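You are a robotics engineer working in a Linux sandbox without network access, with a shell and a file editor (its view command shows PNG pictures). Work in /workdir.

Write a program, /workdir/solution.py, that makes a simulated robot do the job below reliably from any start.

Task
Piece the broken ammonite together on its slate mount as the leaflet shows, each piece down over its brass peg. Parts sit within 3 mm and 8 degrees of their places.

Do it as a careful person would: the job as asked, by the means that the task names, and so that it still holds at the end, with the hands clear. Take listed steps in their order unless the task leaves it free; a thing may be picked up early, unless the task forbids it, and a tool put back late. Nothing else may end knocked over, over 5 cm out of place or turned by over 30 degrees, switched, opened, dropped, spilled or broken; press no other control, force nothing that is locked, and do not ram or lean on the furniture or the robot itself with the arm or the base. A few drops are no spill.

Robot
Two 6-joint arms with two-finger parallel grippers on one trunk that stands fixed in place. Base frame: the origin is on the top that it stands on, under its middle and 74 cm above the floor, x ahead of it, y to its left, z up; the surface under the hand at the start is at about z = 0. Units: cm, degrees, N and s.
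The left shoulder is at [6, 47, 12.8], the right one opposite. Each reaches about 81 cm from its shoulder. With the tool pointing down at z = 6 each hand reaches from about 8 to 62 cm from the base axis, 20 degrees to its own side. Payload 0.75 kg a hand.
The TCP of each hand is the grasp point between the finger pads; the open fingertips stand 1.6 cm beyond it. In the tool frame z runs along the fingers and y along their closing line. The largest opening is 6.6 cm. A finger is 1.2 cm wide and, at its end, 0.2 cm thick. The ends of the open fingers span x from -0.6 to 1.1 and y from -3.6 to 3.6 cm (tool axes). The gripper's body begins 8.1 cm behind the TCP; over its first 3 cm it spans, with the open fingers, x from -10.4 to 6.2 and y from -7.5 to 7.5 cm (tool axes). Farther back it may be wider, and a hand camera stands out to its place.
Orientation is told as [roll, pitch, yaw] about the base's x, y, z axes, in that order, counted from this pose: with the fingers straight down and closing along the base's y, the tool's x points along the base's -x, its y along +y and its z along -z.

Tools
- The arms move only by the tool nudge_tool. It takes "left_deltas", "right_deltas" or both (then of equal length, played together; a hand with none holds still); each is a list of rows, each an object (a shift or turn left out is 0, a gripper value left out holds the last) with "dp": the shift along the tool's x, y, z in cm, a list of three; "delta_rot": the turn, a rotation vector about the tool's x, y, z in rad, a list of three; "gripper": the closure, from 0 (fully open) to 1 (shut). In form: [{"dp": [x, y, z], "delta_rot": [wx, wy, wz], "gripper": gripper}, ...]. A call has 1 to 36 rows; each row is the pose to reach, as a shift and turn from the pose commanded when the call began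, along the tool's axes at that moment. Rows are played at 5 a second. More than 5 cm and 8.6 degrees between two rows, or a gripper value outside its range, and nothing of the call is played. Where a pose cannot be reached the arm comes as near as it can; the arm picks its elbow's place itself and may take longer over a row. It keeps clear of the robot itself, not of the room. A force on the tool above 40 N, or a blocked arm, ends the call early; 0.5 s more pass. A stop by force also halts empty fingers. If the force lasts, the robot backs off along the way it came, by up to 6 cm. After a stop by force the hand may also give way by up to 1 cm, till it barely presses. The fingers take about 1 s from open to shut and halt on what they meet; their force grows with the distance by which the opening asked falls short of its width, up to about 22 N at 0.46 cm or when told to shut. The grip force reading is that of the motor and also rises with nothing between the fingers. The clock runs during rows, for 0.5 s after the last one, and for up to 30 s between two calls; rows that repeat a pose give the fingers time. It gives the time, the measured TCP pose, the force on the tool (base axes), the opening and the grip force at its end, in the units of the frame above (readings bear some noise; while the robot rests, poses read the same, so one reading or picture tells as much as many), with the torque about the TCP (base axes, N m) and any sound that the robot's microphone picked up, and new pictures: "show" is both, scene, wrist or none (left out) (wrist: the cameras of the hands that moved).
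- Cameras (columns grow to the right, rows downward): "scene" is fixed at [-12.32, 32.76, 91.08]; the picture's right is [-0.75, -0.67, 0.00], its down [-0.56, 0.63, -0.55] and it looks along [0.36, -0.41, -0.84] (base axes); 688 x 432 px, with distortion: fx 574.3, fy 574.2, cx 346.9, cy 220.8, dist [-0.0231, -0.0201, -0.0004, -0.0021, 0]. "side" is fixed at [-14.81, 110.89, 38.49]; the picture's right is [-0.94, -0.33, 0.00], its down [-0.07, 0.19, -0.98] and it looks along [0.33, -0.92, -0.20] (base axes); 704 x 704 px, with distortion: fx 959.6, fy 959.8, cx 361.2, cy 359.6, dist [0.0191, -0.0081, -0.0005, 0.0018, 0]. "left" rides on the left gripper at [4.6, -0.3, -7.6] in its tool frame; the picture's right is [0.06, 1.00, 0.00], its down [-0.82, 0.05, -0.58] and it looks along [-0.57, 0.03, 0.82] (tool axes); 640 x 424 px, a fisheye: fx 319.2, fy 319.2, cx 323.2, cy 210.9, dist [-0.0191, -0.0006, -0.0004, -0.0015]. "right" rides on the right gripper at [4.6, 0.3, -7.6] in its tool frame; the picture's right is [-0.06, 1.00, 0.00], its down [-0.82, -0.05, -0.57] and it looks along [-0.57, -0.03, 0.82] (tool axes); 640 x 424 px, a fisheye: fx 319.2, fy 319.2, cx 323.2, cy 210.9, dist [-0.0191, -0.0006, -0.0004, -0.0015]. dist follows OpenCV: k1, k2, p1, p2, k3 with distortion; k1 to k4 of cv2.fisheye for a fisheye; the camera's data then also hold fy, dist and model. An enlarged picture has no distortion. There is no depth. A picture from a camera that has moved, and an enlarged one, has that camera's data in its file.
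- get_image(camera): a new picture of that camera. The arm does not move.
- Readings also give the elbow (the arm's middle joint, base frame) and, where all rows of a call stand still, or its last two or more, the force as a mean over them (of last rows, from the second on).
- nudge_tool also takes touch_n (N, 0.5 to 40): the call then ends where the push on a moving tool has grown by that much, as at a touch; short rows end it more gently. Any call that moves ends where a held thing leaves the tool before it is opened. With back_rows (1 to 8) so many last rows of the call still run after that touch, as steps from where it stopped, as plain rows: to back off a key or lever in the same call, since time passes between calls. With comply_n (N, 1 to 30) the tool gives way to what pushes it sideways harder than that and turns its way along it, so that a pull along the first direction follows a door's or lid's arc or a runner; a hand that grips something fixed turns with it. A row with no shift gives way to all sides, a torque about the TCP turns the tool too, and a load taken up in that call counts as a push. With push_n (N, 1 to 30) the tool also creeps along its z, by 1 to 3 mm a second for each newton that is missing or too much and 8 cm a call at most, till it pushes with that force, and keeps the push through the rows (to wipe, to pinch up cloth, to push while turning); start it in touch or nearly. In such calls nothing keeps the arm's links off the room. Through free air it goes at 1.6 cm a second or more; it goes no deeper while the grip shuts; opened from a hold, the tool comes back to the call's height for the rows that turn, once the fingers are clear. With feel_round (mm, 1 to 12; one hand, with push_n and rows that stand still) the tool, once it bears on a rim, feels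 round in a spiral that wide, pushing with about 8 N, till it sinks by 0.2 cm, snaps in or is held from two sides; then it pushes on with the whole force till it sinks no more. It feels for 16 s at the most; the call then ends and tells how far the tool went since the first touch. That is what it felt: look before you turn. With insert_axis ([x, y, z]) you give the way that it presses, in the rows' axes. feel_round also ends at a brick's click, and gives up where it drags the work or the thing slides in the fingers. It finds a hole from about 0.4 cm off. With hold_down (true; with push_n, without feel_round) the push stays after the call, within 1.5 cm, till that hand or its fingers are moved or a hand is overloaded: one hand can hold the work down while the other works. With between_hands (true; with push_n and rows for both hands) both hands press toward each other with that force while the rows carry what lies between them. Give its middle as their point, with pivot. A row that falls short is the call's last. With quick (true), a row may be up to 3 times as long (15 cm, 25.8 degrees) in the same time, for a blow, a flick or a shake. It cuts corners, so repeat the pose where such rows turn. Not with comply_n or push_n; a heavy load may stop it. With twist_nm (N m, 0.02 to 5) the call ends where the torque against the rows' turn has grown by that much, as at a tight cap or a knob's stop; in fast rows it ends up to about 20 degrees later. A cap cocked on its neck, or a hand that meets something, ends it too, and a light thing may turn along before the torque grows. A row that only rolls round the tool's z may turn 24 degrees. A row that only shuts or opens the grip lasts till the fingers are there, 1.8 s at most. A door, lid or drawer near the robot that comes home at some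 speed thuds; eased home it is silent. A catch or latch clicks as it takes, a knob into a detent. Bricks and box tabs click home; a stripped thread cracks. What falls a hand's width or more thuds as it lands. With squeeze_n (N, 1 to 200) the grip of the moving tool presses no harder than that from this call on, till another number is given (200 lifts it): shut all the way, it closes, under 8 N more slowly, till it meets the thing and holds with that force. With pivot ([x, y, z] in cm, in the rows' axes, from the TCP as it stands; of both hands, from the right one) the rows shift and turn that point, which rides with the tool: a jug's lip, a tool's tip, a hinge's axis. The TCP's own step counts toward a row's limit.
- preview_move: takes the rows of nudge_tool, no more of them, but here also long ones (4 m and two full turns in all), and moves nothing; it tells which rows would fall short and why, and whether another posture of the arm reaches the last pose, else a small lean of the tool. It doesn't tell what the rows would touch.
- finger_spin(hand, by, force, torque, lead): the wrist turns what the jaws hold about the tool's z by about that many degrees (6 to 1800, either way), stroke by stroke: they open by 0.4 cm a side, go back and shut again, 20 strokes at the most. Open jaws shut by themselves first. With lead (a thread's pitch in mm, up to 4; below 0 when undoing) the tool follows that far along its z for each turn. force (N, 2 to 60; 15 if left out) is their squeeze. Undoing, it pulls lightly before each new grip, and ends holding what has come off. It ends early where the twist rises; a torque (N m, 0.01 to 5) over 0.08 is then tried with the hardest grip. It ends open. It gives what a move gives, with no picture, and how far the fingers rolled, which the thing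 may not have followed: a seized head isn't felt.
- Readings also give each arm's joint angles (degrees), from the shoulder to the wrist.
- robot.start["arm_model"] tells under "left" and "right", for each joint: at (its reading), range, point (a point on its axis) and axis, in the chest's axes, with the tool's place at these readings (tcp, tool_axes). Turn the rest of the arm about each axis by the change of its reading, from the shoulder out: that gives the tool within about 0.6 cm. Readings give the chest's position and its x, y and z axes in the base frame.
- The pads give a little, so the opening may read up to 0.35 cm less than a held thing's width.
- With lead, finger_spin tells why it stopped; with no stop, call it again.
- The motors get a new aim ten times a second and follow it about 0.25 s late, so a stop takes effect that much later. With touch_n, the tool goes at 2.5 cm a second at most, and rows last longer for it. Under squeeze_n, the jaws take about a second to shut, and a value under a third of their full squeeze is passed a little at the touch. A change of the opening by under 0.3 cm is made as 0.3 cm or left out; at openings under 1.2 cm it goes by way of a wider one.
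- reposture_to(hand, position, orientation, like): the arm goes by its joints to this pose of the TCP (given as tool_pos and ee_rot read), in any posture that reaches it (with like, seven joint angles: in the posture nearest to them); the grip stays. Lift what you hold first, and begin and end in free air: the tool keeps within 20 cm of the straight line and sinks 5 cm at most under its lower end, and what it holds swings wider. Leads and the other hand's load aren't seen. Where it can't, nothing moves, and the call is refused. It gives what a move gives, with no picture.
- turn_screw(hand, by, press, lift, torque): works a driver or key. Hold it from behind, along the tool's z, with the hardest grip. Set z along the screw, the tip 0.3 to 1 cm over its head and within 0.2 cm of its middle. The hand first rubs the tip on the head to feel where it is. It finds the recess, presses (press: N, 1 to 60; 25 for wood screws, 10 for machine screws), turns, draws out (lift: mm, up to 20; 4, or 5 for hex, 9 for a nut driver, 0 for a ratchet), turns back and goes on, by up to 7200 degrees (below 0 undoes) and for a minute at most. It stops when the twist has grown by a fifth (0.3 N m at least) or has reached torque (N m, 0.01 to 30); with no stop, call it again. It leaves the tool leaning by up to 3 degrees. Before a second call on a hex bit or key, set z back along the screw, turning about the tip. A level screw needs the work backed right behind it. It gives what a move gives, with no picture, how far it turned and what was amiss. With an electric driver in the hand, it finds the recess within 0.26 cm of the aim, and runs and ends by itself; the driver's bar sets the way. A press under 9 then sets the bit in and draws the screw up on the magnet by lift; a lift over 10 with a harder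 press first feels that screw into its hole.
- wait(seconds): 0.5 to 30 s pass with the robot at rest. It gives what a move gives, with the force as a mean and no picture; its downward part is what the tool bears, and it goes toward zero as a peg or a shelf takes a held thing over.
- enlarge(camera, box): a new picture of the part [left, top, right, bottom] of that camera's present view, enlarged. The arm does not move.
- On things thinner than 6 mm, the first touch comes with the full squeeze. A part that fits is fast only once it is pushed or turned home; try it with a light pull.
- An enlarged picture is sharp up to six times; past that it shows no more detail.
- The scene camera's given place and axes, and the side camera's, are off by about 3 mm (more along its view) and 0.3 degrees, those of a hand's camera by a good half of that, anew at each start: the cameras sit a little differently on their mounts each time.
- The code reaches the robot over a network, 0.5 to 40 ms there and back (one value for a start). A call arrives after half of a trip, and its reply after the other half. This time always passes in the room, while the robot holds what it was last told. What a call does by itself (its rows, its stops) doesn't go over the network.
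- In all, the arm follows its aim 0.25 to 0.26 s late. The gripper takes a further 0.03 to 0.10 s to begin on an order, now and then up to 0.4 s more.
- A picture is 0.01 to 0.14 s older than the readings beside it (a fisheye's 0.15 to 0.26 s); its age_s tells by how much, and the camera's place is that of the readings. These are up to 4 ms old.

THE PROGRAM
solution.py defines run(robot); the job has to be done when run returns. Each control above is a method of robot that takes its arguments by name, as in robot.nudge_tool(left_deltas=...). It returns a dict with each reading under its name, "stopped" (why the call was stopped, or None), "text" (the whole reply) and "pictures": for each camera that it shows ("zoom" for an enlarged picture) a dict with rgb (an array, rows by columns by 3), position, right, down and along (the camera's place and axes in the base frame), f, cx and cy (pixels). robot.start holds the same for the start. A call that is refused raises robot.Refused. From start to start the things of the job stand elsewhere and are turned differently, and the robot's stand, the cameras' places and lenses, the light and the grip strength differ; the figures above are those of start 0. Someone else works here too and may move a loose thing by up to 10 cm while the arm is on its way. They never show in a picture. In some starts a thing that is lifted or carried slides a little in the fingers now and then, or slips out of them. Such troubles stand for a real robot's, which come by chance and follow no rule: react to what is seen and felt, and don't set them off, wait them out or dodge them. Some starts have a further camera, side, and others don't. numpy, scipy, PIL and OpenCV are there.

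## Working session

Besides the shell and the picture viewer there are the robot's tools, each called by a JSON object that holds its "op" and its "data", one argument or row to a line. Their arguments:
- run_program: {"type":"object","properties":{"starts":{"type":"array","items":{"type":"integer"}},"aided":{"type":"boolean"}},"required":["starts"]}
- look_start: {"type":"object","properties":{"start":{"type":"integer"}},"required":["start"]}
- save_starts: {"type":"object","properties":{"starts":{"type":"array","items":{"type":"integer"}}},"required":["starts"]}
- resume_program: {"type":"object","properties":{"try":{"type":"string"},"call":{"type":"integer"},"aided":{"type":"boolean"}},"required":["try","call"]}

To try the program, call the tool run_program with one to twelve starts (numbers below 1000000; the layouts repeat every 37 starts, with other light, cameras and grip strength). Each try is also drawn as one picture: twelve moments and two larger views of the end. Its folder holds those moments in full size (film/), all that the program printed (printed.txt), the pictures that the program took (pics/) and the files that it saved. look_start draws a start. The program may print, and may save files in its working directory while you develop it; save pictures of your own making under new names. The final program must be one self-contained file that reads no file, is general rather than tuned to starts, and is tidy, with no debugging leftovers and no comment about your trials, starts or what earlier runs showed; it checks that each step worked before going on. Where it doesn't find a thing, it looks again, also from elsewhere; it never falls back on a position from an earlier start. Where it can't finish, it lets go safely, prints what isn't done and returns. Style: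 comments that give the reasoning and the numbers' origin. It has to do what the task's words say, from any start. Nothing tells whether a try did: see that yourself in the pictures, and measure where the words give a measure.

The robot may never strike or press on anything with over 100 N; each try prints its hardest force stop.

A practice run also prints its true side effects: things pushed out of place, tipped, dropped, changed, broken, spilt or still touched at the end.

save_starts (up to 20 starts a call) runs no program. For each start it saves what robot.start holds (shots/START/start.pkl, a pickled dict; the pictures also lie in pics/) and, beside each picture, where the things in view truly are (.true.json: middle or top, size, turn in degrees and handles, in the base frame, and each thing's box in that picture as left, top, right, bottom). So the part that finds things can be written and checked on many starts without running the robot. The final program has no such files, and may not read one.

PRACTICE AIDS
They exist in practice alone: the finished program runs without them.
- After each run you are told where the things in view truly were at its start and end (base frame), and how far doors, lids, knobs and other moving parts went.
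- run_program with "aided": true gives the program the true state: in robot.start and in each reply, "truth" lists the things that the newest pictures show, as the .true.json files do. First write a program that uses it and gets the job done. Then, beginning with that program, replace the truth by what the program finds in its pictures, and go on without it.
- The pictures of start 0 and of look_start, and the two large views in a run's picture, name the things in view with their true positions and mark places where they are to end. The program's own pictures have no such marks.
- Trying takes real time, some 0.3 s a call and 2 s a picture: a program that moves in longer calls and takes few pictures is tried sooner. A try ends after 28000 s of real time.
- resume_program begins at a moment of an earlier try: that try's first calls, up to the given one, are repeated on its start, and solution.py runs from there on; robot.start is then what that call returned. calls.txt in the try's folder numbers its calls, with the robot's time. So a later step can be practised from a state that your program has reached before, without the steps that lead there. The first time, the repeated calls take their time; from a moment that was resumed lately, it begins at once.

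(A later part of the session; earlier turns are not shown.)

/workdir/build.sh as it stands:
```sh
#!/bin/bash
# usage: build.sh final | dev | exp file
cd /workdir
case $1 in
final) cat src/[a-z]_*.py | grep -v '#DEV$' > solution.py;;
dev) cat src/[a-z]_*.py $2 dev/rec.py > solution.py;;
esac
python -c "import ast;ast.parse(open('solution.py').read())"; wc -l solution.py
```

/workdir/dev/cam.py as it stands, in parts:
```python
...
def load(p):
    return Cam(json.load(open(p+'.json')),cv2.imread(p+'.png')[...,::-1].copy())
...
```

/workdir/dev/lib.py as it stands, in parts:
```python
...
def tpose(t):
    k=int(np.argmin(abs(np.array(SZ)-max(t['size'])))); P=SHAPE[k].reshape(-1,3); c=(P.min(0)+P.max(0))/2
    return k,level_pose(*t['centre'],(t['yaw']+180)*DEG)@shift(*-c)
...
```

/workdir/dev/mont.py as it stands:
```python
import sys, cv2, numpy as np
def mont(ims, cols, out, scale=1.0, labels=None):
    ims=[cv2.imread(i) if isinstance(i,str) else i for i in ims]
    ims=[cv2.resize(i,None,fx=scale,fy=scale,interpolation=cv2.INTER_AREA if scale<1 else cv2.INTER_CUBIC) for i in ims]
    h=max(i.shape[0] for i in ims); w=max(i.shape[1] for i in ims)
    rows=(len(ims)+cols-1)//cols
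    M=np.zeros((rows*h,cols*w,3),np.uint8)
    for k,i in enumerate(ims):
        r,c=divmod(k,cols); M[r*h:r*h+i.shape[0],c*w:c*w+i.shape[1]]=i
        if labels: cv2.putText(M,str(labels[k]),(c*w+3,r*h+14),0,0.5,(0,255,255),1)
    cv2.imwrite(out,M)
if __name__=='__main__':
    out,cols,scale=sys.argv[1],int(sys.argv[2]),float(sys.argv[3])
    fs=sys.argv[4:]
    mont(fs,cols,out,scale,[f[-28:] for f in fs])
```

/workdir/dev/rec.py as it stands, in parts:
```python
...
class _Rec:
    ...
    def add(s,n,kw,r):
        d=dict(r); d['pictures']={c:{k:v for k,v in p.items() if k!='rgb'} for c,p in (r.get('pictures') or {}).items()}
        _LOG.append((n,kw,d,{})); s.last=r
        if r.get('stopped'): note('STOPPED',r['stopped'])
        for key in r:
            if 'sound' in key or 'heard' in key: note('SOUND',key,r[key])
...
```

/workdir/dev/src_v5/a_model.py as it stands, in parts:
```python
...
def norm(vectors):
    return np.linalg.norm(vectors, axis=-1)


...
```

```bash
cd /workdir && cd dev && cat > t30.py <<'E'
from lib import *
for d in sorted(glob.glob('../runs/01[2-6]*')+glob.glob('../runs/023*')+glob.glob('../runs/008*')):
    try: log=pickle.load(open(d+'/log.pkl','rb'))
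    except Exception as e: continue
    last={}; ev=[]; touched=set()
    for i,l in enumerate(log):
        for t in l[2].get('truth') or []:
            key=t['name'] if 'piece' not in t['name'] else tpose(t)[0]
            c=np.array(t.get('centre',t.get('top',[0,0,0])))
            near=min(norm(np.array(l[2][s+'_tool_pos'])-c) for s in ('left','right')) if 'left_tool_pos' in l[2] else 99
            if near<5: touched.add(key)
            if key in last and key not in touched and norm(c-last[key][1])>1.0: ev.append((key,last[key][0],i,round(float(norm(c-last[key][1])),1)))
            if 'mount' in str(key) and key in last and norm(c-last[key][1])>.3: ev.append(('MOUNT',last[key][0],i,round(float(norm(c-last[key][1])),1)))
            last[key]=(i,c)
    if ev: print(os.path.basename(d),ev[:4])
E
python t30.py
```

```text
008_start0 [('fossil board', 0, 0, 55.0), ('fossil board', 1, 1, 55.0), ('fossil board', 1, 2, 55.0), ('fossil board', 2, 2, 55.0)]
008_start10 [('fossil board', 0, 0, 55.0), ('fossil board', 1, 1, 55.0), ('fossil board', 1, 2, 55.0), ('fossil board', 2, 2, 55.0)]
008_start2 [('fossil board', 0, 0, 55.0), ('fossil board', 1, 1, 55.0), ('fossil board', 1, 2, 55.0), ('fossil board', 2, 2, 55.0)]
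008_start6 [('fossil board', 0, 0, 54.7), ('fossil board', 0, 1, 54.7), ('fossil board', 1, 1, 54.7), ('fossil board', 2, 2, 54.7)]
012_start119 [('fossil board', 0, 0, 55.0), ('fossil board', 0, 1, 55.0), ('fossil board', 1, 1, 55.0), ('fossil board', 2, 2, 55.0)]
012_start120 [('fossil board', 0, 0, 55.1), ('fossil board', 0, 1, 55.1), ('fossil board', 1, 1, 55.1), ('fossil board', 2, 2, 55.1)]
012_start121 [('fossil board', 0, 0, 55.0), ('fossil board', 0, 1, 55.0), ('fossil board', 1, 1, 55.0), ('fossil board', 2, 2, 55.0)]
012_start122 [('fossil board', 0, 0, 55.1), ('fossil board', 1, 1, 55.1), ('fossil board', 1, 2, 55.1), ('fossil board', 2, 2, 55.1)]
012_start123 [('fossil board', 0, 0, 55.0), ('fossil board', 0, 1, 55.0), ('fossil board', 1, 1, 55.0), ('fossil board', 2, 2, 55.0)]
012_start124 [('fossil board', 0, 0, 55.6), ('fossil board', 0, 1, 55.6), ('fossil board', 1, 1, 55.6), ('fossil board', 2, 2, 55.6)]
012_start125 [('fossil board', 0, 0, 57.5), ('fossil board', 0, 1, 57.5), ('fossil board', 1, 1, 57.5), ('fossil board', 2, 2, 57.5)]
012_start126 [('fossil board', 0, 0, 55.0), ('fossil board', 0, 1, 55.0), ('fossil board', 1, 1, 55.0), ('fossil board', 2, 2, 55.0)]
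012_start127 [('fossil board', 0, 0, 54.2), ('fossil board', 0, 1, 54.2), ('fossil board', 1, 1, 54.2), ('fossil board', 2, 2, 54.2)]
012_start128 [('fossil board', 0, 0, 56.3), ('fossil board', 1, 1, 56.3), ('fossil board', 1, 2, 56.3), ('fossil board', 2, 2, 56.3)]
012_start129 [('fossil board', 0, 0, 55.0), ('fossil board', 0, 1, 55.0), ('fossil board', 1, 1, 55.0), ('fossil board', 2, 2, 55.0)]
012_start130 [('fossil board', 0, 0, 55.0), ('fossil board', 1, 1, 55.0), ('fossil board', 1, 2, 55.0), ('fossil board', 2, 2, 55.0)]
013_start131 [('fossil board', 0, 0, 55.0), ('fossil board', 1, 1, 55.0), ('fossil board', 1, 2, 55.0), ('fossil board', 2, 2, 55.0)]
013_start132 [('fossil board', 0, 0, 56.3), ('fossil board', 0, 1, 56.3), ('fossil board', 1, 1, 56.3), ('fossil board', 2, 2, 56.3)]
013_start133 [('fossil board', 0, 0, 55.1), ('fossil board', 1, 1, 55.1), ('fossil board', 1, 2, 55.1), ('fossil board', 2, 2, 55.1)]
013_start134 [('fossil board', 0, 0, 55.5), ('fossil board', 0, 1, 55.5), ('fossil board', 1, 1, 55.5), ('fossil board', 1, 2, 55.5)]
013_start135 [('fossil board', 0, 0, 55.4), ('fossil board', 1, 1, 55.4), ('fossil board', 1, 2, 55.4), ('fossil board', 2, 2, 55.4)]
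013_start136 [('fossil board', 0, 0, 55.0), ('fossil board', 0, 1, 55.0), ('fossil board', 1, 1, 55.0), ('fossil board', 2, 2, 55.0)]
014_start137 [('fossil board', 0, 0, 55.0), ('fossil board', 0, 1, 55.0), ('fossil board', 1, 1, 55.0), ('fossil board', 2, 2, 55.0)]
014_start138 [('fossil board', 0, 0, 55.2), ('fossil board', 0, 1, 55.2), ('fossil board', 1, 1, 55.2), ('fossil board', 2, 2, 55.2)]
014_start139 [('fossil board', 0, 0, 56.0), ('fossil board', 1, 1, 56.0), ('fossil board', 1, 2, 56.0), ('fossil board', 2, 2, 56.0)]
014_start140 [('fossil board', 0, 0, 55.0), ('fossil board', 0, 1, 55.0), ('fossil board', 1, 1, 55.0), ('fossil board', 2, 2, 55.0)]
014_start141 [('fossil board', 0, 0, 56.1), ('fossil board', 0, 1, 56.1), ('fossil board', 1, 1, 56.1), ('fossil board', 2, 2, 56.1)]
014_start142 [('fossil board', 0, 0, 56.1), ('fossil board', 0, 1, 56.1), ('fossil board', 1, 1, 56.1), ('fossil board', 2, 2, 56.1)]
014_start143 [('fossil board', 0, 0, 55.3), ('fossil board', 0, 1, 55.3), ('fossil board', 1, 1, 55.3), ('fossil board', 2, 2, 55.3)]
014_start144 [('fossil board', 0, 0, 56.2), ('fossil board', 0, 1, 56.2), ('fossil board', 1, 1, 56.2), ('fossil board', 1, 2, 56.2)]
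014_start145 [('fossil board', 0, 0, 55.0), ('fossil board', 0, 1, 55.0), ('fossil board', 1, 1, 55.0), ('fossil board', 2, 2, 55.0)]
014_start146 [('fossil board', 0, 0, 55.0), ('fossil board', 0, 1, 55.0), ('fossil board', 1, 1, 55.0), ('fossil board', 1, 2, 55.0)]
014_start147 [('fossil board', 0, 0, 56.6), ('fossil board', 0, 1, 56.6), ('fossil board', 1, 1, 56.6), ('fossil board', 2, 2, 56.6)]
014_start148 [('fossil board', 0, 0, 55.0), ('fossil board', 0, 1, 55.0), ('fossil board', 1, 1, 55.0), ('fossil board', 2, 2, 55.0)]
015_start131 [('fossil board', 0, 0, 55.0), ('fossil board', 1, 1, 55.0), ('fossil board', 1, 2, 55.0), ('fossil board', 2, 2, 55.0)]
015_start149 [('fossil board', 0, 0, 56.3), ('fossil board', 0, 1, 56.3), ('fossil board', 1, 1, 56.3), ('fossil board', 2, 2, 56.3)]
015_start150 [('fossil board', 0, 0, 55.0), ('fossil board', 1, 1, 55.0), ('fossil board', 1, 2, 55.0), ('fossil board', 2, 2, 55.0)]
015_start151 [('fossil board', 0, 0, 53.8), ('fossil board', 0, 1, 53.8), ('fossil board', 1, 1, 53.8), ('fossil board', 2, 2, 53.8)]
015_start152 [('fossil board', 0, 0, 55.1), ('fossil board', 0, 1, 55.1), ('fossil board', 1, 1, 55.1), ('fossil board', 2, 2, 55.1)]
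015_start153 [('fossil board', 0, 0, 55.0), ('fossil board', 0, 1, 55.0), ('fossil board', 1, 1, 55.0), ('fossil board', 2, 2, 55.0)]
015_start154 [('fossil board', 0, 0, 54.7), ('fossil board', 1, 1, 54.7), ('fossil board', 1, 2, 54.7), ('fossil board', 2, 2, 54.7)]
015_start155 [('fossil board', 0, 0, 56.4), ('fossil board', 0, 1, 56.4), ('fossil board', 1, 1, 56.4), ('fossil board', 2, 2, 56.4)]
016_start156 [('fossil board', 0, 0, 55.0), ('fossil board', 1, 1, 55.0), ('fossil board', 1, 2, 55.0), ('fossil board', 2, 2, 55.0)]
016_start157 [('fossil board', 0, 0, 55.1), ('fossil board', 0, 1, 55.1), ('fossil board', 1, 1, 55.1), ('fossil board', 2, 2, 55.1)]
016_start158 [('fossil board', 0, 0, 55.0), ('fossil board', 1, 1, 55.0), ('fossil board', 1, 2, 55.0), ('fossil board', 2, 2, 55.0)]
016_start159 [('fossil board', 0, 0, 55.1), ('fossil board', 0, 1, 55.1), ('fossil board', 1, 1, 55.1), ('fossil board', 2, 2, 55.1)]
016_start160 [('fossil board', 0, 0, 55.0), ('fossil board', 0, 1, 55.0), ('fossil board', 1, 1, 55.0), ('fossil board', 2, 2, 55.0)]
016_start161 [('fossil board', 0, 0, 55.7), ('fossil board', 0, 1, 55.7), ('fossil board', 1, 1, 55.7), ('fossil board', 2, 2, 55.7)]
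023_start162 [('fossil board', 0, 0, 57.5), ('fossil board', 0, 1, 57.5), ('fossil board', 1, 1, 57.5), ('fossil board', 2, 2, 57.5)]
023_start165 [('fossil board', 0, 0, 56.3), ('fossil board', 0, 1, 56.3), ('fossil board', 1, 1, 56.3), ('fossil board', 2, 2, 56.3)]
023_start166 [('fossil board', 0, 0, 55.0), ('fossil board', 0, 1, 55.0), ('fossil board', 1, 1, 55.0), ('fossil board', 2, 2, 55.0)]
023_start167 [('fossil board', 0, 0, 55.0), ('fossil board', 0, 1, 55.0), ('fossil board', 1, 1, 55.0), ('fossil board', 2, 2, 55.0)]
023_start168 [('fossil board', 0, 0, 55.0), ('fossil board', 1, 1, 55.0), ('fossil board', 1, 2, 55.0), ('fossil board', 2, 2, 55.0)]
023_start169 [('fossil board', 0, 0, 56.3), ('fossil board', 0, 1, 56.3), ('fossil board', 1, 1, 56.3), ('fossil board', 2, 2, 56.3)]
```

```bash
cd /workdir/dev && sed -i "s/            c=np.array(t.get('centre',t.get('top',\[0,0,0\])))/            c=np.array(t.get('centre',t.get('top',[0,0,0])))\n            if 'board' in str(key): key+=str(c[1]>0)/" t30.py && python t30.py | cut -c1-170 | head -30
```

```text
008_start10 [(0, 73, 74, 9.0)]
012_start123 [(0, 66, 67, 5.7)]
012_start124 [(4, 210, 211, 8.0)]
012_start126 [(3, 144, 145, 5.5), (3, 146, 147, 1.3)]
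012_start127 [('MOUNT', 314, 315, 1.3), ('MOUNT', 316, 317, 3.0)]
012_start129 [(1, 85, 86, 3.0)]
013_start136 [(1, 133, 134, 7.6)]
014_start143 [(0, 56, 57, 4.8)]
014_start144 [(2, 136, 137, 9.9)]
016_start160 [(3, 297, 298, 8.1)]
```

```bash
cd /workdir && ./build.sh dev
```

```text
1606 solution.py
```

{"op": "run_program", "data": {
  "starts": [170,171,172,173,174,175,176,177,178,179,180,181],
  "aided": true
}}

```text
start 170: the program ran to its end; ended at 812 s after 402 calls; force stops 1, the hardest at 43 N; side effects: none; picture: runs/024_start170/film.png
truly, at the start (base frame, cm): slate mount middle [31.4, -0.8, 1.8], turned -90.0 degrees; ammonite piece middle [35.4, -34.4, 2.8], turned -85.0 degrees; ammonite piece middle [44.3, 30.6, 2.7], turned -123.0 degrees; ammonite piece middle [26.8, 23.1, 2.5], turned -112.0 degrees; ammonite piece middle [23.5, -20.0, 2.4], turned -145.0 degrees; ammonite piece middle [44.2, -21.8, 2.2], turned 23.0 degrees; ammonite piece middle [41.6, 20.3, 2.1], turned -62.0 degrees; ammonite piece middle [26.2, -34.7, 2.0], turned -26.0 degrees; ammonite piece middle [27.7, 33.4, 1.9], turned 158.0 degrees; ammonite piece middle [35.1, 22.0, 1.8], turned -77.0 degrees; fossil board middle [34.3, 27.0, 0.4], turned -92.0 degrees; fossil board middle [33.5, -28.1, 0.4], turned -86.0 degrees; ammonite leaflet middle [62.1, 1.4, 13.3], turned -87.0 degrees
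truly, at the end (base frame, cm): slate mount middle [31.5, -0.8, 1.8], turned -90.0 degrees; ammonite piece middle [25.7, -5.2, 3.6], turned 128.0 degrees; ammonite piece middle [24.6, 2.7, 3.5], turned 76.0 degrees; ammonite piece middle [29.5, 7.7, 3.3], turned 24.0 degrees; ammonite piece middle [35.8, 6.9, 3.2], turned -29.0 degrees; ammonite piece middle [38.9, 2.0, 3.0], turned -79.0 degrees; ammonite piece middle [37.0, -2.7, 2.9], turned -132.0 degrees; ammonite piece middle [32.6, -4.2, 2.8], turned 177.0 degrees; ammonite piece middle [29.2, -1.7, 2.7], turned 125.0 degrees; ammonite piece middle [29.0, 2.0, 2.6], turned 75.0 degrees; duster middle [29.7, -54.6, 2.3], its own corners [[35.3, -53.7, 0.1], [30.0, -63.4, 0.8], [25.6, -63.2, 0.1], [31.3, -43.8, 0.9]], 19% lying open; fossil board middle [34.3, 27.0, 0.4], turned -91.0 degrees; fossil board middle [33.5, -28.1, 0.4], turned -86.0 degrees
piece 6: the left arm stopped: stopped in row 7 (left hand): the force on the tool passed its limit at 43 N (the readings are from after the stop); the commanded pose is now the measured one
piece 6: the left arm stopped: out of reach
All nine pieces sit on their pegs.
calls 403 pics 124 cpu 42

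start 171: the program ran to its end; ended at 801 s after 383 calls; force stops 0; side effects: none; picture: runs/024_start171/film.png
truly, at the start (base frame, cm): slate mount middle [34.3, 9.6, 1.8], turned -90.0 degrees; ammonite piece middle [32.6, -13.2, 2.8], turned 173.0 degrees; ammonite piece middle [43.3, 40.4, 2.7], turned 178.0 degrees; ammonite piece middle [26.5, 33.2, 2.5], turned -113.0 degrees; ammonite piece middle [18.8, -11.2, 2.0], turned -44.0 degrees; ammonite piece middle [43.1, -11.9, 2.2], turned 51.0 degrees; ammonite piece middle [41.2, 28.6, 2.1], turned -79.0 degrees; ammonite piece middle [25.7, -24.7, 2.0], turned -30.0 degrees; ammonite piece middle [30.9, 43.0, 1.9], turned 52.0 degrees; ammonite piece middle [33.3, 28.1, 1.8], turned 109.0 degrees; duster middle [29.7, -44.6, 2.3], its own corners [[35.3, -43.7, 0.1], [30.0, -53.4, 0.8], [25.6, -53.2, 0.1], [31.3, -33.8, 0.9]], 19% lying open; fossil board middle [34.0, 37.0, 0.4], turned -93.0 degrees; fossil board middle [33.5, -18.5, 0.4], turned -90.0 degrees; ammonite leaflet middle [61.4, 8.3, 13.3], turned -88.0 degrees
truly, at the end (base frame, cm): slate mount middle [34.3, 9.6, 1.8], turned -90.0 degrees; ammonite piece middle [28.5, 5.2, 3.6], turned 127.0 degrees; ammonite piece middle [27.5, 13.0, 3.5], turned 76.0 degrees; ammonite piece middle [32.5, 18.0, 3.3], turned 24.0 degrees; ammonite piece middle [38.8, 17.2, 3.2], turned -29.0 degrees; ammonite piece middle [41.8, 12.4, 3.0], turned -80.0 degrees; ammonite piece middle [39.9, 7.6, 2.9], turned -133.0 degrees; ammonite piece middle [35.5, 6.2, 2.8], turned 176.0 degrees; ammonite piece middle [32.1, 8.7, 2.7], turned 123.0 degrees; ammonite piece middle [31.9, 12.4, 2.6], turned 73.0 degrees; duster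 middle [29.7, -44.6, 2.3], its own corners [[35.3, -43.7, 0.1], [30.0, -53.4, 0.8], [25.6, -53.2, 0.1], [31.3, -33.8, 0.9]], 19% lying open; fossil board middle [34.0, 37.0, 0.4], turned -93.0 degrees; fossil board middle [33.5, -18.5, 0.4], turned -90.0 degrees
piece 3: it clings to a finger
All nine pieces sit on their pegs.
calls 384 pics 117 cpu 63

start 172: the program ran to its end; ended at 660 s after 321 calls; force stops 0; side effects: none; picture: runs/024_start172/film.png
truly, at the start (base frame, cm): slate mount middle [31.5, -6.7, 1.8], turned -87.0 degrees; ammonite piece middle [37.4, -37.7, 2.8], turned 156.0 degrees; ammonite piece middle [45.2, 25.6, 2.7], turned -88.0 degrees; ammonite piece middle [26.2, 18.1, 2.5], turned -113.0 degrees; ammonite piece middle [13.6, -21.7, 1.6], turned 85.0 degrees; ammonite piece middle [32.2, -25.8, 2.2], turned 147.0 degrees; ammonite piece middle [42.3, 16.2, 2.1], turned 77.0 degrees; ammonite piece middle [25.7, -39.7, 2.0], turned -30.0 degrees; ammonite piece middle [26.9, 26.2, 1.9], turned 10.0 degrees; ammonite piece middle [36.1, 19.7, 1.8], turned 159.0 degrees; fossil board middle [33.8, 21.9, 0.4], turned -93.0 degrees; ammonite leaflet middle [61.2, -1.8, 13.3], turned -94.0 degrees; fossil board middle [33.5, -33.5, 0.4], turned -90.0 degrees
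truly, at the end (base frame, cm): slate mount middle [31.5, -6.7, 1.8], turned -87.0 degrees; ammonite piece middle [26.0, -11.5, 3.6], turned 131.0 degrees; ammonite piece middle [24.5, -3.8, 3.5], turned 78.0 degrees; ammonite piece middle [29.2, 1.5, 3.3], turned 28.0 degrees; ammonite piece middle [35.5, 1.2, 3.2], turned -26.0 degrees; ammonite piece middle [38.8, -3.5, 3.0], turned -76.0 degrees; ammonite piece middle [37.2, -8.4, 2.9], turned -128.0 degrees; ammonite piece middle [32.9, -10.0, 2.8], turned 179.0 degrees; ammonite piece middle [29.4, -7.9, 2.7], turned 127.0 degrees; ammonite piece middle [28.9, -4.1, 2.6], turned 76.0 degrees; duster middle [29.7, -59.6, 2.3], its own corners [[35.3, -58.7, 0.1], [30.0, -68.4, 0.8], [25.6, -68.2, 0.1], [31.3, -48.8, 0.9]], 19% lying open; fossil board middle [33.5, -33.5, 0.4], turned -90.0 degrees; fossil board middle [33.8, 21.9, 0.4], turned -93.0 degrees
All nine pieces sit on their pegs.
calls 322 pics 103 cpu 34

start 173: the program ran to its end; ended at 740 s after 357 calls; force stops 0; side effects: none; picture: runs/024_start173/film.png
truly, at the start (base frame, cm): slate mount middle [32.5, -11.0, 1.8], turned -90.0 degrees; ammonite piece middle [30.5, -36.1, 2.8], turned -173.0 degrees; ammonite piece middle [39.3, 21.0, 2.7], turned 10.0 degrees; ammonite piece middle [26.1, 12.4, 2.5], turned -110.0 degrees; ammonite piece middle [22.0, -28.6, 2.4], turned 175.0 degrees; ammonite piece middle [41.1, -32.3, 2.2], turned -79.0 degrees; ammonite piece middle [42.3, 11.3, 2.1], turned 80.0 degrees; ammonite piece middle [25.8, -44.7, 2.0], turned -30.0 degrees; ammonite piece middle [26.7, 22.7, 1.9], turned 160.0 degrees; ammonite piece middle [34.6, 6.4, 1.8], turned 61.0 degrees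; fossil board middle [33.5, 16.5, 0.4], turned -90.0 degrees; fossil board middle [33.5, -38.5, 0.4], turned -90.0 degrees; ammonite leaflet middle [59.4, -2.1, 13.3], turned -94.0 degrees
truly, at the end (base frame, cm): slate mount middle [32.6, -11.1, 1.8], turned -90.0 degrees; ammonite piece middle [26.8, -15.5, 3.6], turned 128.0 degrees; ammonite piece middle [25.7, -7.6, 3.5], turned 76.0 degrees; ammonite piece middle [30.6, -2.6, 3.3], turned 24.0 degrees; ammonite piece middle [37.0, -3.3, 3.2], turned -27.0 degrees; ammonite piece middle [39.9, -8.1, 3.0], turned -80.0 degrees; ammonite piece middle [38.2, -13.0, 2.9], turned -133.0 degrees; ammonite piece middle [33.7, -14.4, 2.8], turned 176.0 degrees; ammonite piece middle [30.4, -12.1, 2.7], turned 122.0 degrees; ammonite piece middle [30.1, -8.4, 2.6], turned 74.0 degrees; fossil board middle [33.5, -38.5, 0.4], turned -90.0 degrees; duster middle [29.7, -64.6, 2.3], its own corners [[35.3, -63.7, 0.1], [30.1, -73.4, 0.8], [25.6, -73.2, 0.1], [31.3, -53.8, 0.9]], 19% lying open; fossil board middle [33.5, 16.5, 0.4], turned -90.0 degrees
piece 4: the left arm stopped: stopped in row 6 (left hand): the held thing left the tool; the commanded pose is now the measured one
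piece 4: the right arm stopped: stopped in row 9 (right hand): the held thing left the tool; the commanded pose is now the measured one
All nine pieces sit on their pegs.
calls 358 pics 121 cpu 44

start 174: the program ran to its end; ended at 691 s after 325 calls; force stops 0; side effects: none; picture: runs/024_start174/film.png
truly, at the start (base frame, cm): slate mount middle [32.5, -6.0, 1.8], turned -90.0 degrees; ammonite piece middle [35.9, -38.8, 2.8], turned 84.0 degrees; ammonite piece middle [38.8, 26.2, 2.7], turned 133.0 degrees; ammonite piece middle [26.1, 17.4, 2.5], turned -110.0 degrees; ammonite piece middle [14.6, -27.9, 1.6], turned -135.0 degrees; ammonite piece middle [40.4, -24.8, 2.2], turned 40.0 degrees; ammonite piece middle [43.3, 11.6, 2.1], turned 173.0 degrees; ammonite piece middle [25.8, -39.7, 2.0], turned -30.0 degrees; ammonite piece middle [26.7, 27.7, 1.9], turned 160.0 degrees; ammonite piece middle [35.4, 12.4, 1.8], turned -109.0 degrees; fossil board middle [33.5, 21.5, 0.4], turned -90.0 degrees; ammonite leaflet middle [59.3, -6.9, 13.3], turned -89.0 degrees; fossil board middle [33.5, -33.5, 0.4], turned -90.0 degrees
truly, at the end (base frame, cm): slate mount middle [32.5, -6.0, 1.8], turned -90.0 degrees; ammonite piece middle [26.7, -10.5, 3.6], turned 128.0 degrees; ammonite piece middle [25.7, -2.7, 3.5], turned 76.0 degrees; ammonite piece middle [30.6, 2.4, 3.3], turned 24.0 degrees; ammonite piece middle [37.0, 1.7, 3.2], turned -28.0 degrees; ammonite piece middle [39.9, -3.1, 3.0], turned -80.0 degrees; ammonite piece middle [38.1, -8.0, 2.9], turned -131.0 degrees; ammonite piece middle [33.7, -9.4, 2.8], turned 177.0 degrees; ammonite piece middle [30.3, -7.0, 2.7], turned 124.0 degrees; ammonite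 piece middle [30.1, -3.3, 2.6], turned 72.0 degrees; duster middle [29.7, -59.6, 2.3], its own corners [[35.3, -58.7, 0.1], [30.1, -68.4, 0.8], [25.6, -68.2, 0.1], [31.3, -48.8, 0.9]], 19% lying open; fossil board middle [33.5, -33.5, 0.4], turned -90.0 degrees; fossil board middle [33.5, 21.5, 0.4], turned -90.0 degrees
All nine pieces sit on their pegs.
calls 326 pics 107 cpu 50

start 175: the program ran to its end; ended at 685 s after 335 calls; force stops 0; side effects: none; picture: runs/024_start175/film.png
truly, at the start (base frame, cm): slate mount middle [30.8, -6.1, 1.8], turned -87.0 degrees; ammonite piece middle [42.6, -36.5, 2.8], turned -169.0 degrees; ammonite piece middle [40.1, 23.8, 2.7], turned 174.0 degrees; ammonite piece middle [26.1, 17.4, 2.5], turned -110.0 degrees; ammonite piece middle [25.7, -29.5, 2.4], turned 140.0 degrees; ammonite piece middle [39.3, -27.5, 2.2], turned -157.0 degrees; ammonite piece middle [42.3, 16.3, 2.1], turned 80.0 degrees; ammonite piece middle [15.5, -26.4, 1.2], turned 47.0 degrees; ammonite piece middle [26.7, 27.7, 1.9], turned 160.0 degrees; ammonite piece middle [34.5, 16.6, 1.8], turned -75.0 degrees; fossil board middle [33.5, 21.5, 0.4], turned -90.0 degrees; fossil board middle [34.6, -33.7, 0.4], turned -87.0 degrees; ammonite leaflet middle [61.2, -5.8, 13.3], turned -93.0 degrees
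truly, at the end (base frame, cm): slate mount middle [30.8, -6.2, 1.8], turned -87.0 degrees; ammonite piece middle [25.3, -10.9, 3.6], turned 131.0 degrees; ammonite piece middle [23.7, -3.2, 3.5], turned 79.0 degrees; ammonite piece middle [28.5, 2.2, 3.3], turned 27.0 degrees; ammonite piece middle [34.8, 1.7, 3.2], turned -24.0 degrees; ammonite piece middle [38.1, -2.9, 3.0], turned -77.0 degrees; ammonite piece middle [36.5, -7.7, 2.9], turned -129.0 degrees; ammonite piece middle [32.1, -9.5, 2.8], turned -179.0 degrees; ammonite piece middle [28.6, -7.2, 2.7], turned 128.0 degrees; ammonite piece middle [28.2, -3.5, 2.6], turned 76.0 degrees; duster middle [29.7, -59.6, 2.3], its own corners [[35.3, -58.7, 0.1], [30.1, -68.4, 0.8], [25.6, -68.2, 0.1], [31.3, -48.8, 0.9]], 19% lying open; fossil board middle [34.6, -33.7, 0.4], turned -87.0 degrees; fossil board middle [33.5, 21.5, 0.4], turned -90.0 degrees
All nine pieces sit on their pegs.
calls 336 pics 104 cpu 34

start 176: the program ran to its end; ended at 641 s after 322 calls; force stops 0; side effects: none; picture: runs/024_start176/film.png
truly, at the start (base frame, cm): slate mount middle [26.3, -5.3, 1.8], turned -89.0 degrees; ammonite piece middle [41.0, -39.6, 2.8], turned -110.0 degrees; ammonite piece middle [38.5, 27.4, 2.7], turned 15.0 degrees; ammonite piece middle [26.1, 17.7, 2.5], turned -105.0 degrees; ammonite piece middle [22.2, -26.7, 2.4], turned -98.0 degrees; ammonite piece middle [38.2, -25.4, 2.2], turned -89.0 degrees; ammonite piece middle [40.9, 19.9, 2.1], turned -159.0 degrees; ammonite piece middle [25.9, -35.4, 2.0], turned 168.0 degrees; ammonite piece middle [27.3, 28.4, 1.9], turned 157.0 degrees; ammonite piece middle [34.4, 17.6, 1.8], turned -70.0 degrees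; fossil board middle [33.1, 22.5, 0.4], turned -85.0 degrees; ammonite leaflet middle [61.0, -5.3, 13.3], turned -85.0 degrees; fossil board middle [33.5, -33.5, 0.4], turned -90.0 degrees
truly, at the end (base frame, cm): slate mount middle [26.3, -5.4, 1.8], turned -89.0 degrees; ammonite piece middle [20.6, -9.9, 3.6], turned 129.0 degrees; ammonite piece middle [19.5, -2.0, 3.5], turned 77.0 degrees; ammonite piece middle [24.3, 3.1, 3.3], turned 25.0 degrees; ammonite piece middle [30.6, 2.4, 3.2], turned -27.0 degrees; ammonite piece middle [33.7, -2.5, 3.0], turned -79.0 degrees; ammonite piece middle [31.9, -7.3, 2.9], turned -130.0 degrees; ammonite piece middle [27.5, -8.7, 2.8], turned 177.0 degrees; ammonite piece middle [24.1, -6.4, 2.7], turned 125.0 degrees; ammonite piece middle [23.9, -2.7, 2.6], turned 73.0 degrees; duster middle [29.7, -59.6, 2.3], its own corners [[35.3, -58.7, 0.1], [30.1, -68.4, 0.8], [25.6, -68.2, 0.1], [31.3, -48.8, 0.9]], 19% lying open; fossil board middle [33.5, -33.5, 0.4], turned -90.0 degrees; fossil board middle [33.1, 22.5, 0.4], turned -85.0 degrees
All nine pieces sit on their pegs.
calls 323 pics 104 cpu 32

start 177: the program ran to its end; ended at 652 s after 328 calls; force stops 0; side effects: none; picture: runs/024_start177/film.png
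truly, at the start (base frame, cm): slate mount middle [32.6, -5.9, 1.8], turned -96.0 degrees; ammonite piece middle [40.8, -40.0, 2.8], turned 12.0 degrees; ammonite piece middle [42.1, 28.3, 2.7], turned 9.0 degrees; ammonite piece middle [26.1, 17.4, 2.5], turned -110.0 degrees; ammonite piece middle [14.5, -25.9, 1.6], turned 89.0 degrees; ammonite piece middle [42.0, -30.1, 2.2], turned -163.0 degrees; ammonite piece middle [43.2, 12.7, 2.1], turned -14.0 degrees; ammonite piece middle [24.2, -25.4, 2.0], turned 121.0 degrees; ammonite piece middle [26.3, 28.5, 1.9], turned -170.0 degrees; ammonite piece middle [33.0, 25.4, 1.8], turned -14.0 degrees; fossil board middle [33.5, 21.5, 0.4], turned -90.0 degrees; ammonite leaflet middle [60.6, -9.9, 13.3], turned -90.0 degrees; fossil board middle [33.5, -33.5, 0.4], turned -90.0 degrees
truly, at the end (base frame, cm): slate mount middle [32.6, -5.9, 1.8], turned -96.0 degrees; ammonite piece middle [26.4, -9.7, 3.6], turned 120.0 degrees; ammonite piece middle [26.2, -1.8, 3.5], turned 71.0 degrees; ammonite piece middle [31.6, 2.7, 3.3], turned 18.0 degrees; ammonite piece middle [37.9, 1.3, 3.2], turned -34.0 degrees; ammonite piece middle [40.3, -3.9, 3.0], turned -85.0 degrees; ammonite piece middle [38.0, -8.5, 2.9], turned -137.0 degrees; ammonite piece middle [33.5, -9.3, 2.8], turned 170.0 degrees; ammonite piece middle [30.4, -6.7, 2.7], turned 118.0 degrees; ammonite piece middle [30.4, -2.9, 2.6], turned 67.0 degrees; duster middle [29.7, -59.6, 2.3], its own corners [[35.3, -58.7, 0.1], [30.1, -68.4, 0.8], [25.6, -68.2, 0.1], [31.3, -48.8, 0.9]], 19% lying open; fossil board middle [33.5, -33.5, 0.4], turned -90.0 degrees; fossil board middle [33.5, 21.5, 0.4], turned -90.0 degrees
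All nine pieces sit on their pegs.
calls 329 pics 104 cpu 29

start 178: the program ran to its end; ended at 772 s after 374 calls; force stops 0; side effects: none; picture: runs/024_start178/film.png
truly, at the start (base frame, cm): slate mount middle [34.5, -4.9, 1.8], turned -91.0 degrees; ammonite piece middle [37.2, -34.9, 2.8], turned 115.0 degrees; ammonite piece middle [40.5, 28.4, 2.7], turned -98.0 degrees; ammonite piece middle [26.2, 16.9, 2.5], turned -144.0 degrees; ammonite piece middle [16.0, -24.2, 1.6], turned 115.0 degrees; ammonite piece middle [41.8, -23.2, 2.2], turned 177.0 degrees; ammonite piece middle [42.2, 18.1, 2.1], turned 83.0 degrees; ammonite piece middle [25.6, -31.5, 2.0], turned -60.0 degrees; ammonite piece middle [26.0, 28.7, 1.9], turned 163.0 degrees; ammonite piece middle [35.1, 16.1, 1.8], turned 164.0 degrees; fossil board middle [33.1, 22.9, 0.4], turned -87.0 degrees; ammonite leaflet middle [60.9, 0.0, 13.3], turned -90.0 degrees; fossil board middle [33.0, -33.2, 0.4], turned -92.0 degrees
truly, at the end (base frame, cm): slate mount middle [34.5, -4.9, 1.8], turned -91.0 degrees; ammonite piece middle [28.6, -9.3, 3.6], turned 127.0 degrees; ammonite piece middle [27.7, -1.4, 3.5], turned 76.0 degrees; ammonite piece middle [32.7, 3.5, 3.3], turned 24.0 degrees; ammonite piece middle [38.9, 2.8, 3.2], turned -30.0 degrees; ammonite piece middle [41.9, -2.1, 3.0], turned -80.0 degrees; ammonite piece middle [40.1, -6.9, 2.9], turned -132.0 degrees; ammonite piece middle [35.6, -8.3, 2.8], turned 175.0 degrees; ammonite piece middle [32.2, -5.9, 2.7], turned 125.0 degrees; ammonite piece middle [32.0, -2.1, 2.6], turned 72.0 degrees; duster middle [29.7, -59.6, 2.3], its own corners [[35.3, -58.7, 0.1], [30.0, -68.4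, 0.8], [25.6, -68.2, 0.1], [31.3, -48.8, 0.9]], 19% lying open; fossil board middle [33.0, -33.2, 0.4], turned -92.0 degrees; fossil board middle [33.1, 22.8, 0.4], turned -87.0 degrees
All nine pieces sit on their pegs.
calls 375 pics 117 cpu 53

start 179: the program ran to its end; ended at 680 s after 337 calls; force stops 0; side effects: none; picture: runs/024_start179/film.png
truly, at the start (base frame, cm): slate mount middle [33.7, -6.6, 1.8], turned -89.0 degrees; ammonite piece middle [40.4, -41.1, 2.8], turned -68.0 degrees; ammonite piece middle [45.3, 27.4, 2.7], turned 41.0 degrees; ammonite piece middle [26.4, 14.2, 2.5], turned 30.0 degrees; ammonite piece middle [25.0, -26.5, 2.4], turned 42.0 degrees; ammonite piece middle [45.6, -27.6, 2.2], turned 112.0 degrees; ammonite piece middle [27.5, 24.1, 2.1], turned 98.0 degrees; ammonite piece middle [25.7, -39.7, 2.0], turned -30.0 degrees; ammonite piece middle [35.8, 26.8, 1.9], turned 93.0 degrees; ammonite piece middle [34.5, 17.6, 1.8], turned -76.0 degrees; fossil board middle [33.7, 22.6, 0.4], turned -91.0 degrees; ammonite leaflet middle [61.4, -8.5, 13.3], turned -93.0 degrees; fossil board middle [33.5, -33.5, 0.4], turned -90.0 degrees
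truly, at the end (base frame, cm): slate mount middle [33.7, -6.6, 1.8], turned -89.0 degrees; ammonite piece middle [28.0, -11.2, 3.6], turned 129.0 degrees; ammonite piece middle [26.8, -3.3, 3.5], turned 79.0 degrees; ammonite piece middle [31.6, 1.7, 3.3], turned 26.0 degrees; ammonite piece middle [37.9, 1.1, 3.2], turned -26.0 degrees; ammonite piece middle [41.0, -3.7, 3.0], turned -79.0 degrees; ammonite piece middle [39.3, -8.4, 2.9], turned -131.0 degrees; ammonite piece middle [34.9, -10.0, 2.8], turned 178.0 degrees; ammonite piece middle [31.5, -7.7, 2.7], turned 126.0 degrees; ammonite piece middle [31.2, -4.0, 2.6], turned 73.0 degrees; duster middle [29.7, -59.6, 2.3], its own corners [[35.3, -58.7, 0.1], [30.0, -68.4, 0.8], [25.6, -68.2, 0.1], [31.3, -48.8, 0.9]], 19% lying open; fossil board middle [33.5, -33.5, 0.4], turned -90.0 degrees; fossil board middle [33.7, 22.6, 0.4], turned -91.0 degrees
All nine pieces sit on their pegs.
calls 338 pics 109 cpu 36

start 180: the program ran to its end; ended at 683 s after 329 calls; force stops 0; side effects: none; picture: runs/024_start180/film.png
truly, at the start (base frame, cm): slate mount middle [31.6, -6.2, 1.8], turned -91.0 degrees; ammonite piece middle [40.4, -39.3, 2.8], turned 165.0 degrees; ammonite piece middle [44.2, 28.0, 2.7], turned 172.0 degrees; ammonite piece middle [28.6, 21.2, 2.5], turned -82.0 degrees; ammonite piece middle [18.2, -26.5, 2.0], turned -177.0 degrees; ammonite piece middle [34.7, -25.6, 2.2], turned 13.0 degrees; ammonite piece middle [40.2, 12.8, 2.1], turned -175.0 degrees; ammonite piece middle [25.5, -38.5, 2.0], turned -27.0 degrees; ammonite piece middle [40.6, 18.6, 1.9], turned 164.0 degrees; ammonite piece middle [31.6, 11.7, 1.8], turned -31.0 degrees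; fossil board middle [32.3, 21.8, 0.4], turned -97.0 degrees; ammonite leaflet middle [60.5, -10.0, 13.3], turned -86.0 degrees; fossil board middle [33.5, -33.5, 0.4], turned -90.0 degrees
truly, at the end (base frame, cm): slate mount middle [31.6, -6.2, 1.8], turned -91.0 degrees; ammonite piece middle [25.8, -10.5, 3.6], turned 127.0 degrees; ammonite piece middle [24.9, -2.7, 3.5], turned 76.0 degrees; ammonite piece middle [29.9, 2.3, 3.3], turned 23.0 degrees; ammonite piece middle [36.2, 1.4, 3.2], turned -29.0 degrees; ammonite piece middle [39.0, -3.6, 3.0], turned -81.0 degrees; ammonite piece middle [37.2, -8.3, 2.9], turned -132.0 degrees; ammonite piece middle [32.8, -9.7, 2.8], turned 175.0 degrees; ammonite piece middle [29.4, -7.2, 2.7], turned 123.0 degrees; ammonite piece middle [29.2, -3.5, 2.6], turned 69.0 degrees; duster middle [29.7, -59.6, 2.3], its own corners [[35.3, -58.7, 0.1], [30.1, -68.4, 0.8], [25.6, -68.2, 0.1], [31.3, -48.8, 0.9]], 19% lying open; fossil board middle [33.5, -33.5, 0.4], turned -90.0 degrees; fossil board middle [32.3, 21.8, 0.4], turned -97.0 degrees
All nine pieces sit on their pegs.
calls 330 pics 109 cpu 44

start 181: the program ran to its end; ended at 659 s after 324 calls; force stops 0; side effects: none; picture: runs/024_start181/film.png
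truly, at the start (base frame, cm): slate mount middle [32.5, 4.0, 1.8], turned -90.0 degrees; ammonite piece middle [41.0, -29.8, 2.8], turned -95.0 degrees; ammonite piece middle [39.4, 38.9, 2.7], turned 152.0 degrees; ammonite piece middle [26.1, 27.4, 2.5], turned -110.0 degrees; ammonite piece middle [19.1, -17.7, 1.9], turned -89.0 degrees; ammonite piece middle [43.9, -16.3, 2.2], turned -100.0 degrees; ammonite piece middle [44.7, 26.0, 2.1], turned 15.0 degrees; ammonite piece middle [26.0, -24.6, 2.0], turned 84.0 degrees; ammonite piece middle [26.7, 37.7, 1.9], turned 160.0 degrees; ammonite piece middle [33.9, 22.2, 1.8], turned 128.0 degrees; fossil board middle [33.6, -24.7, 0.4], turned -90.0 degrees; fossil board middle [33.5, 31.5, 0.4], turned -90.0 degrees; ammonite leaflet middle [61.1, 7.3, 13.3], turned -92.0 degrees
truly, at the end (base frame, cm): slate mount middle [32.5, 4.0, 1.8], turned -90.0 degrees; ammonite piece middle [26.7, -0.5, 3.6], turned 128.0 degrees; ammonite piece middle [25.6, 7.4, 3.5], turned 77.0 degrees; ammonite piece middle [30.6, 12.5, 3.3], turned 24.0 degrees; ammonite piece middle [36.9, 11.7, 3.2], turned -28.0 degrees; ammonite piece middle [40.0, 6.8, 3.0], turned -80.0 degrees; ammonite piece middle [38.1, 2.0, 2.9], turned -131.0 degrees; ammonite piece middle [33.7, 0.7, 2.8], turned 176.0 degrees; ammonite piece middle [30.3, 3.0, 2.7], turned 124.0 degrees; ammonite piece middle [30.0, 6.8, 2.6], turned 74.0 degrees; duster middle [29.7, -49.6, 2.3], its own corners [[35.3, -48.7, 0.1], [30.0, -58.4, 0.8], [25.6, -58.2, 0.1], [31.3, -38.8, 0.9]], 19% lying open; fossil board middle [33.5, 31.5, 0.4], turned -90.0 degrees; fossil board middle [33.6, -24.7, 0.4], turned -90.0 degrees
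All nine pieces sit on their pegs.
calls 325 pics 106 cpu 36
```

```bash
cd /workdir && cd dev && cat t23.py | head -30; for s in 170 171 172 173 174 175 176 177 178 179 180 181; do python t23.py 024_start$s | head -1 | cut -c1-200; done; grep -n -B8 -A12 "STOPPED" ../runs/024_start170/notes.txt | cut -c1-150
```

```text
from lib import *
import re
runs=sorted(os.path.basename(p) for a in sys.argv[1:] for p in glob.glob(f'../runs/{a}*'))
logs={d:pickle.load(open(f'../runs/{d}/log.pkl','rb')) for d in runs}
def rel(T,k):
    S=T['mount']@SEAT[k]; t=T[k][1]
    return apply(inv(S),np.array(t['centre']))-centre(k,np.eye(4))
A=[];b=[]
for d,log in logs.items():
    TF=truth_at(log,len(log))
    for k in range(9):
        r=rel(TF,k)
        if norm(r[:2])<1: A.append(np.c_[SEAT[k][:2,:2].T,np.eye(2)*whorl((k+.5)*SECTOR)[0]/6]); b.append(r[:2])
A=np.vstack(A); b=np.concatenate(b); x=np.linalg.lstsq(A,b,rcond=None)[0]; res=(b-A@x).reshape(-1,2)
print('pole offset, tangential/radial at r=6',x.round(3).tolist(),'res std',res.std(0),'max',norm(res).max())
R=[]
for d,log in logs.items():
    L=open(f'../runs/{d}/notes.txt').read().split('\n'); S=tagged(log,'sits'); row=[]
    for n,l in enumerate(L):
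        m=re.match(r'\[(\d+)\] PLAN (\d) (\w+) lean ([\d.]+)',l)
        if m: k=int(m[2]); side=m[3]; first=True
        if ' over [' in l and first:
            first=False; i=int(re.match(r'\[(\d+)\]',L[n-1])[1]); e=log[i][3]['held'][0]; j,s=[(j,s) for j,s in S if j>i][0]
            bel=apply(inv(s['seat']),centre(k,e['pose']))-centre(k,np.eye(4)); tr=rel(truth_at(log,i),k); tr[:2]-=SEAT[k][:2,:2].T@x[:2]
            tool=inv(e['pose'])@log[i][3]['view'][0]['tool']
            dn=[np.array(re.match(r'\[(\d+)\] down \[(.*)\]',q)[2].split(),float) for q in L if ' down [' in q and i<int(re.match(r'\[(\d+)\]',q)[1])<j][-1]
            R.append(np.r_[k,side=='left',np.sign(tool[0,0]),tr-bel,dn[:3],(inv(s['seat'])@s['pose'])[:3,3]]); row.append('%d%s%s%s'%(k,side[0],'+-'[int(tool[0,0]<0)],(tr-bel)[:2]))
    print(d[4:],*row)
R=np.array(R)
for name,sel in [('all',R[:,0]>-1),('left',R[:,1]==1),('right',R[:,1]==0),('cam thick',R[:,2]>0),('cam thin',R[:,2]<0)]+[(k,R[:,0]==k) for k in range(9)]:
pole offset, tangential/radial at r=6 [-0.09, -0.138, -0.0, 0.038] res std [0.05 0.05] max 0.11071378143106812
pole offset, tangential/radial at r=6 [-0.038, -0.028, -0.031, 0.041] res std [0.04 0.04] max 0.09094237623630404
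pole offset, tangential/radial at r=6 [-0.005, -0.047, 0.038, 0.044] res std [0.03 0.04] max 0.0981134241536646
pole offset, tangential/radial at r=6 [-0.123, -0.113, 0.041, 0.03] res std [0.06 0.02] max 0.0863135966172924
pole offset, tangential/radial at r=6 [-0.03, -0.047, 0.025, 0.032] res std [0.04 0.03] max 0.07275870260366471
pole offset, tangential/radial at r=6 [-0.113, -0.072, 0.023, 0.033] res std [0.07 0.05] max 0.11025799294999539
pole offset, tangential/radial at r=6 [-0.072, -0.043, -0.031, 0.04] res std [0.05 0.04] max 0.08919559313690537
pole offset, tangential/radial at r=6 [-0.054, -0.024, 0.006, 0.027] res std [0.03 0.05] max 0.11049962565502776
pole offset, tangential/radial at r=6 [-0.071, -0.119, 0.06, 0.032] res std [0.04 0.04] max 0.08060757833917076
pole offset, tangential/radial at r=6 [-0.01, -0.105, 0.026, 0.061] res std [0.05 0.03] max 0.10646529352875315
pole offset, tangential/radial at r=6 [-0.012, -0.033, -0.001, 0.043] res std [0.03 0.06] max 0.09747890395378137
pole offset, tangential/radial at r=6 [-0.06, -0.063, 0.012, 0.007] res std [0.04 0.04] max 0.08915719544997637
125-[257] in hand 2.98 [ 0.    0.    0.   -0.07 -0.06 -0.01] 0.99 0.99
126-[257] BLOCKED
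127-[260] in hand 2.98 [-0.   -0.   -0.   -0.12  0.04 -0.02] 1.00 1.00
128-[261] over [ 1.5  -0.72  1.02 -0.02  1.12  0.86]
129-[262] over [0.6  0.09 1.01 1.85 4.41 1.86]
130-[263] over [0.09 0.25 0.98 2.01 6.35 0.95]
131-[264] over [0.09 0.23 0.98 1.83 6.88 0.77]
132-[265] over [0.09 0.09 1.04 1.27 6.86 0.76]
133:[266] STOPPED stopped in row 7 (left hand): the force on the tool passed its limit at 43 N (the readings are from after the stop); the commanded p
134-[266] SETBACK piece 6 the left arm stopped: stopped in row 7 (left hand): the force on the tool passed its limit at 43 N (the readings are from af
135-[270] laid [10.04 -3.23  0.86  1.17  2.04  0.11] 0.86
136-[273] ARRIVAL 1.62
137-[277] SETBACK piece 6 the left arm stopped: out of reach
138-[282] ARRIVAL 1.25
139-[285] inspect 0 0 1406
140-[285] inspect 1 0 1529
141-[285] inspect 2 0 1852
142-[285] inspect 3 0 2138
143-[285] inspect 4 0 2579
144-[291] sight 5 0.86 [19.71  0.59  1.6 ] tilt 0.05 roll -0.04 moved 2.33
145-[291] PLAN 5 left lean 0.05 opening 5.20 seat/workdir/dev/t23.py:31: RuntimeWarning: Mean of empty slice.
  print(name,sel.sum(),R[sel,3:].mean(0),R[sel,3:].std(0))
numpy/_core/_methods.py:136: RuntimeWarning: invalid value encountered in divide
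  ret = um.true_divide(
numpy/_core/_methods.py:222: RuntimeWarning: Degrees of freedom <= 0 for slice
  ret = _var(a, axis=axis, dtype=dtype, out=out, ddof=ddof,
numpy/_core/_methods.py:180: RuntimeWarning: invalid value encountered in divide
  arrmean = um.true_divide(arrmean, div, out=arrmean,
numpy/_core/_methods.py:211: RuntimeWarning: invalid value encountered in divide
  ret = um.true_divide(
/workdir/dev/t23.py:31: RuntimeWarning: Mean of empty slice.
  print(name,sel.sum(),R[sel,3:].mean(0),R[sel,3:].std(0))
numpy/_core/_methods.py:136: RuntimeWarning: invalid value encountered in divide
  ret = um.true_divide(
numpy/_core/_methods.py:222: RuntimeWarning: Degrees of freedom <= 0 for slice
  ret = _var(a, axis=axis, dtype=dtype, out=out, ddof=ddof,
numpy/_core/_methods.py:180: RuntimeWarning: invalid value encountered in divide
  arrmean = um.true_divide(arrmean, div, out=arrmean,
numpy/_core/_methods.py:211: RuntimeWarning: invalid value encountered in divide
  ret = um.true_divide(
/workdir/dev/t23.py:31: RuntimeWarning: Mean of empty slice.
  print(name,sel.sum(),R[sel,3:].mean(0),R[sel,3:].std(0))
numpy/_core/_methods.py:136: RuntimeWarning: invalid value encountered in divide
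  ret = um.true_divide(
numpy/_core/_methods.py:222: RuntimeWarning: Degrees of freedom <= 0 for slice
  ret = _var(a, axis=axis, dtype=dtype, out=out, ddof=ddof,
numpy/_core/_methods.py:180: RuntimeWarning: invalid value encountered in divide
  arrmean = um.true_divide(arrmean, div, out=arrmean,
numpy/_core/_methods.py:211: RuntimeWarning: invalid value encountered in divide
  ret = um.true_divide(
/workdir/dev/t23.py:31: RuntimeWarning: Mean of empty slice.
  print(name,sel.sum(),R[sel,3:].mean(0),R[sel,3:].std(0))
numpy/_core/_methods.py:136: RuntimeWarning: invalid value encountered in divide
  ret = um.true_divide(
numpy/_core/_methods.py:222: RuntimeWarning: Degrees of freedom <= 0 for slice
  ret = _var(a, axis=axis, dtype=dtype, out=out, ddof=ddof,
numpy/_core/_methods.py:180: RuntimeWarning: invalid value encountered in divide
  arrmean = um.true_divide(arrmean, div, out=arrmean,
numpy/_core/_methods.py:211: RuntimeWarning: invalid value encountered in divide
  ret = um.true_divide(
```

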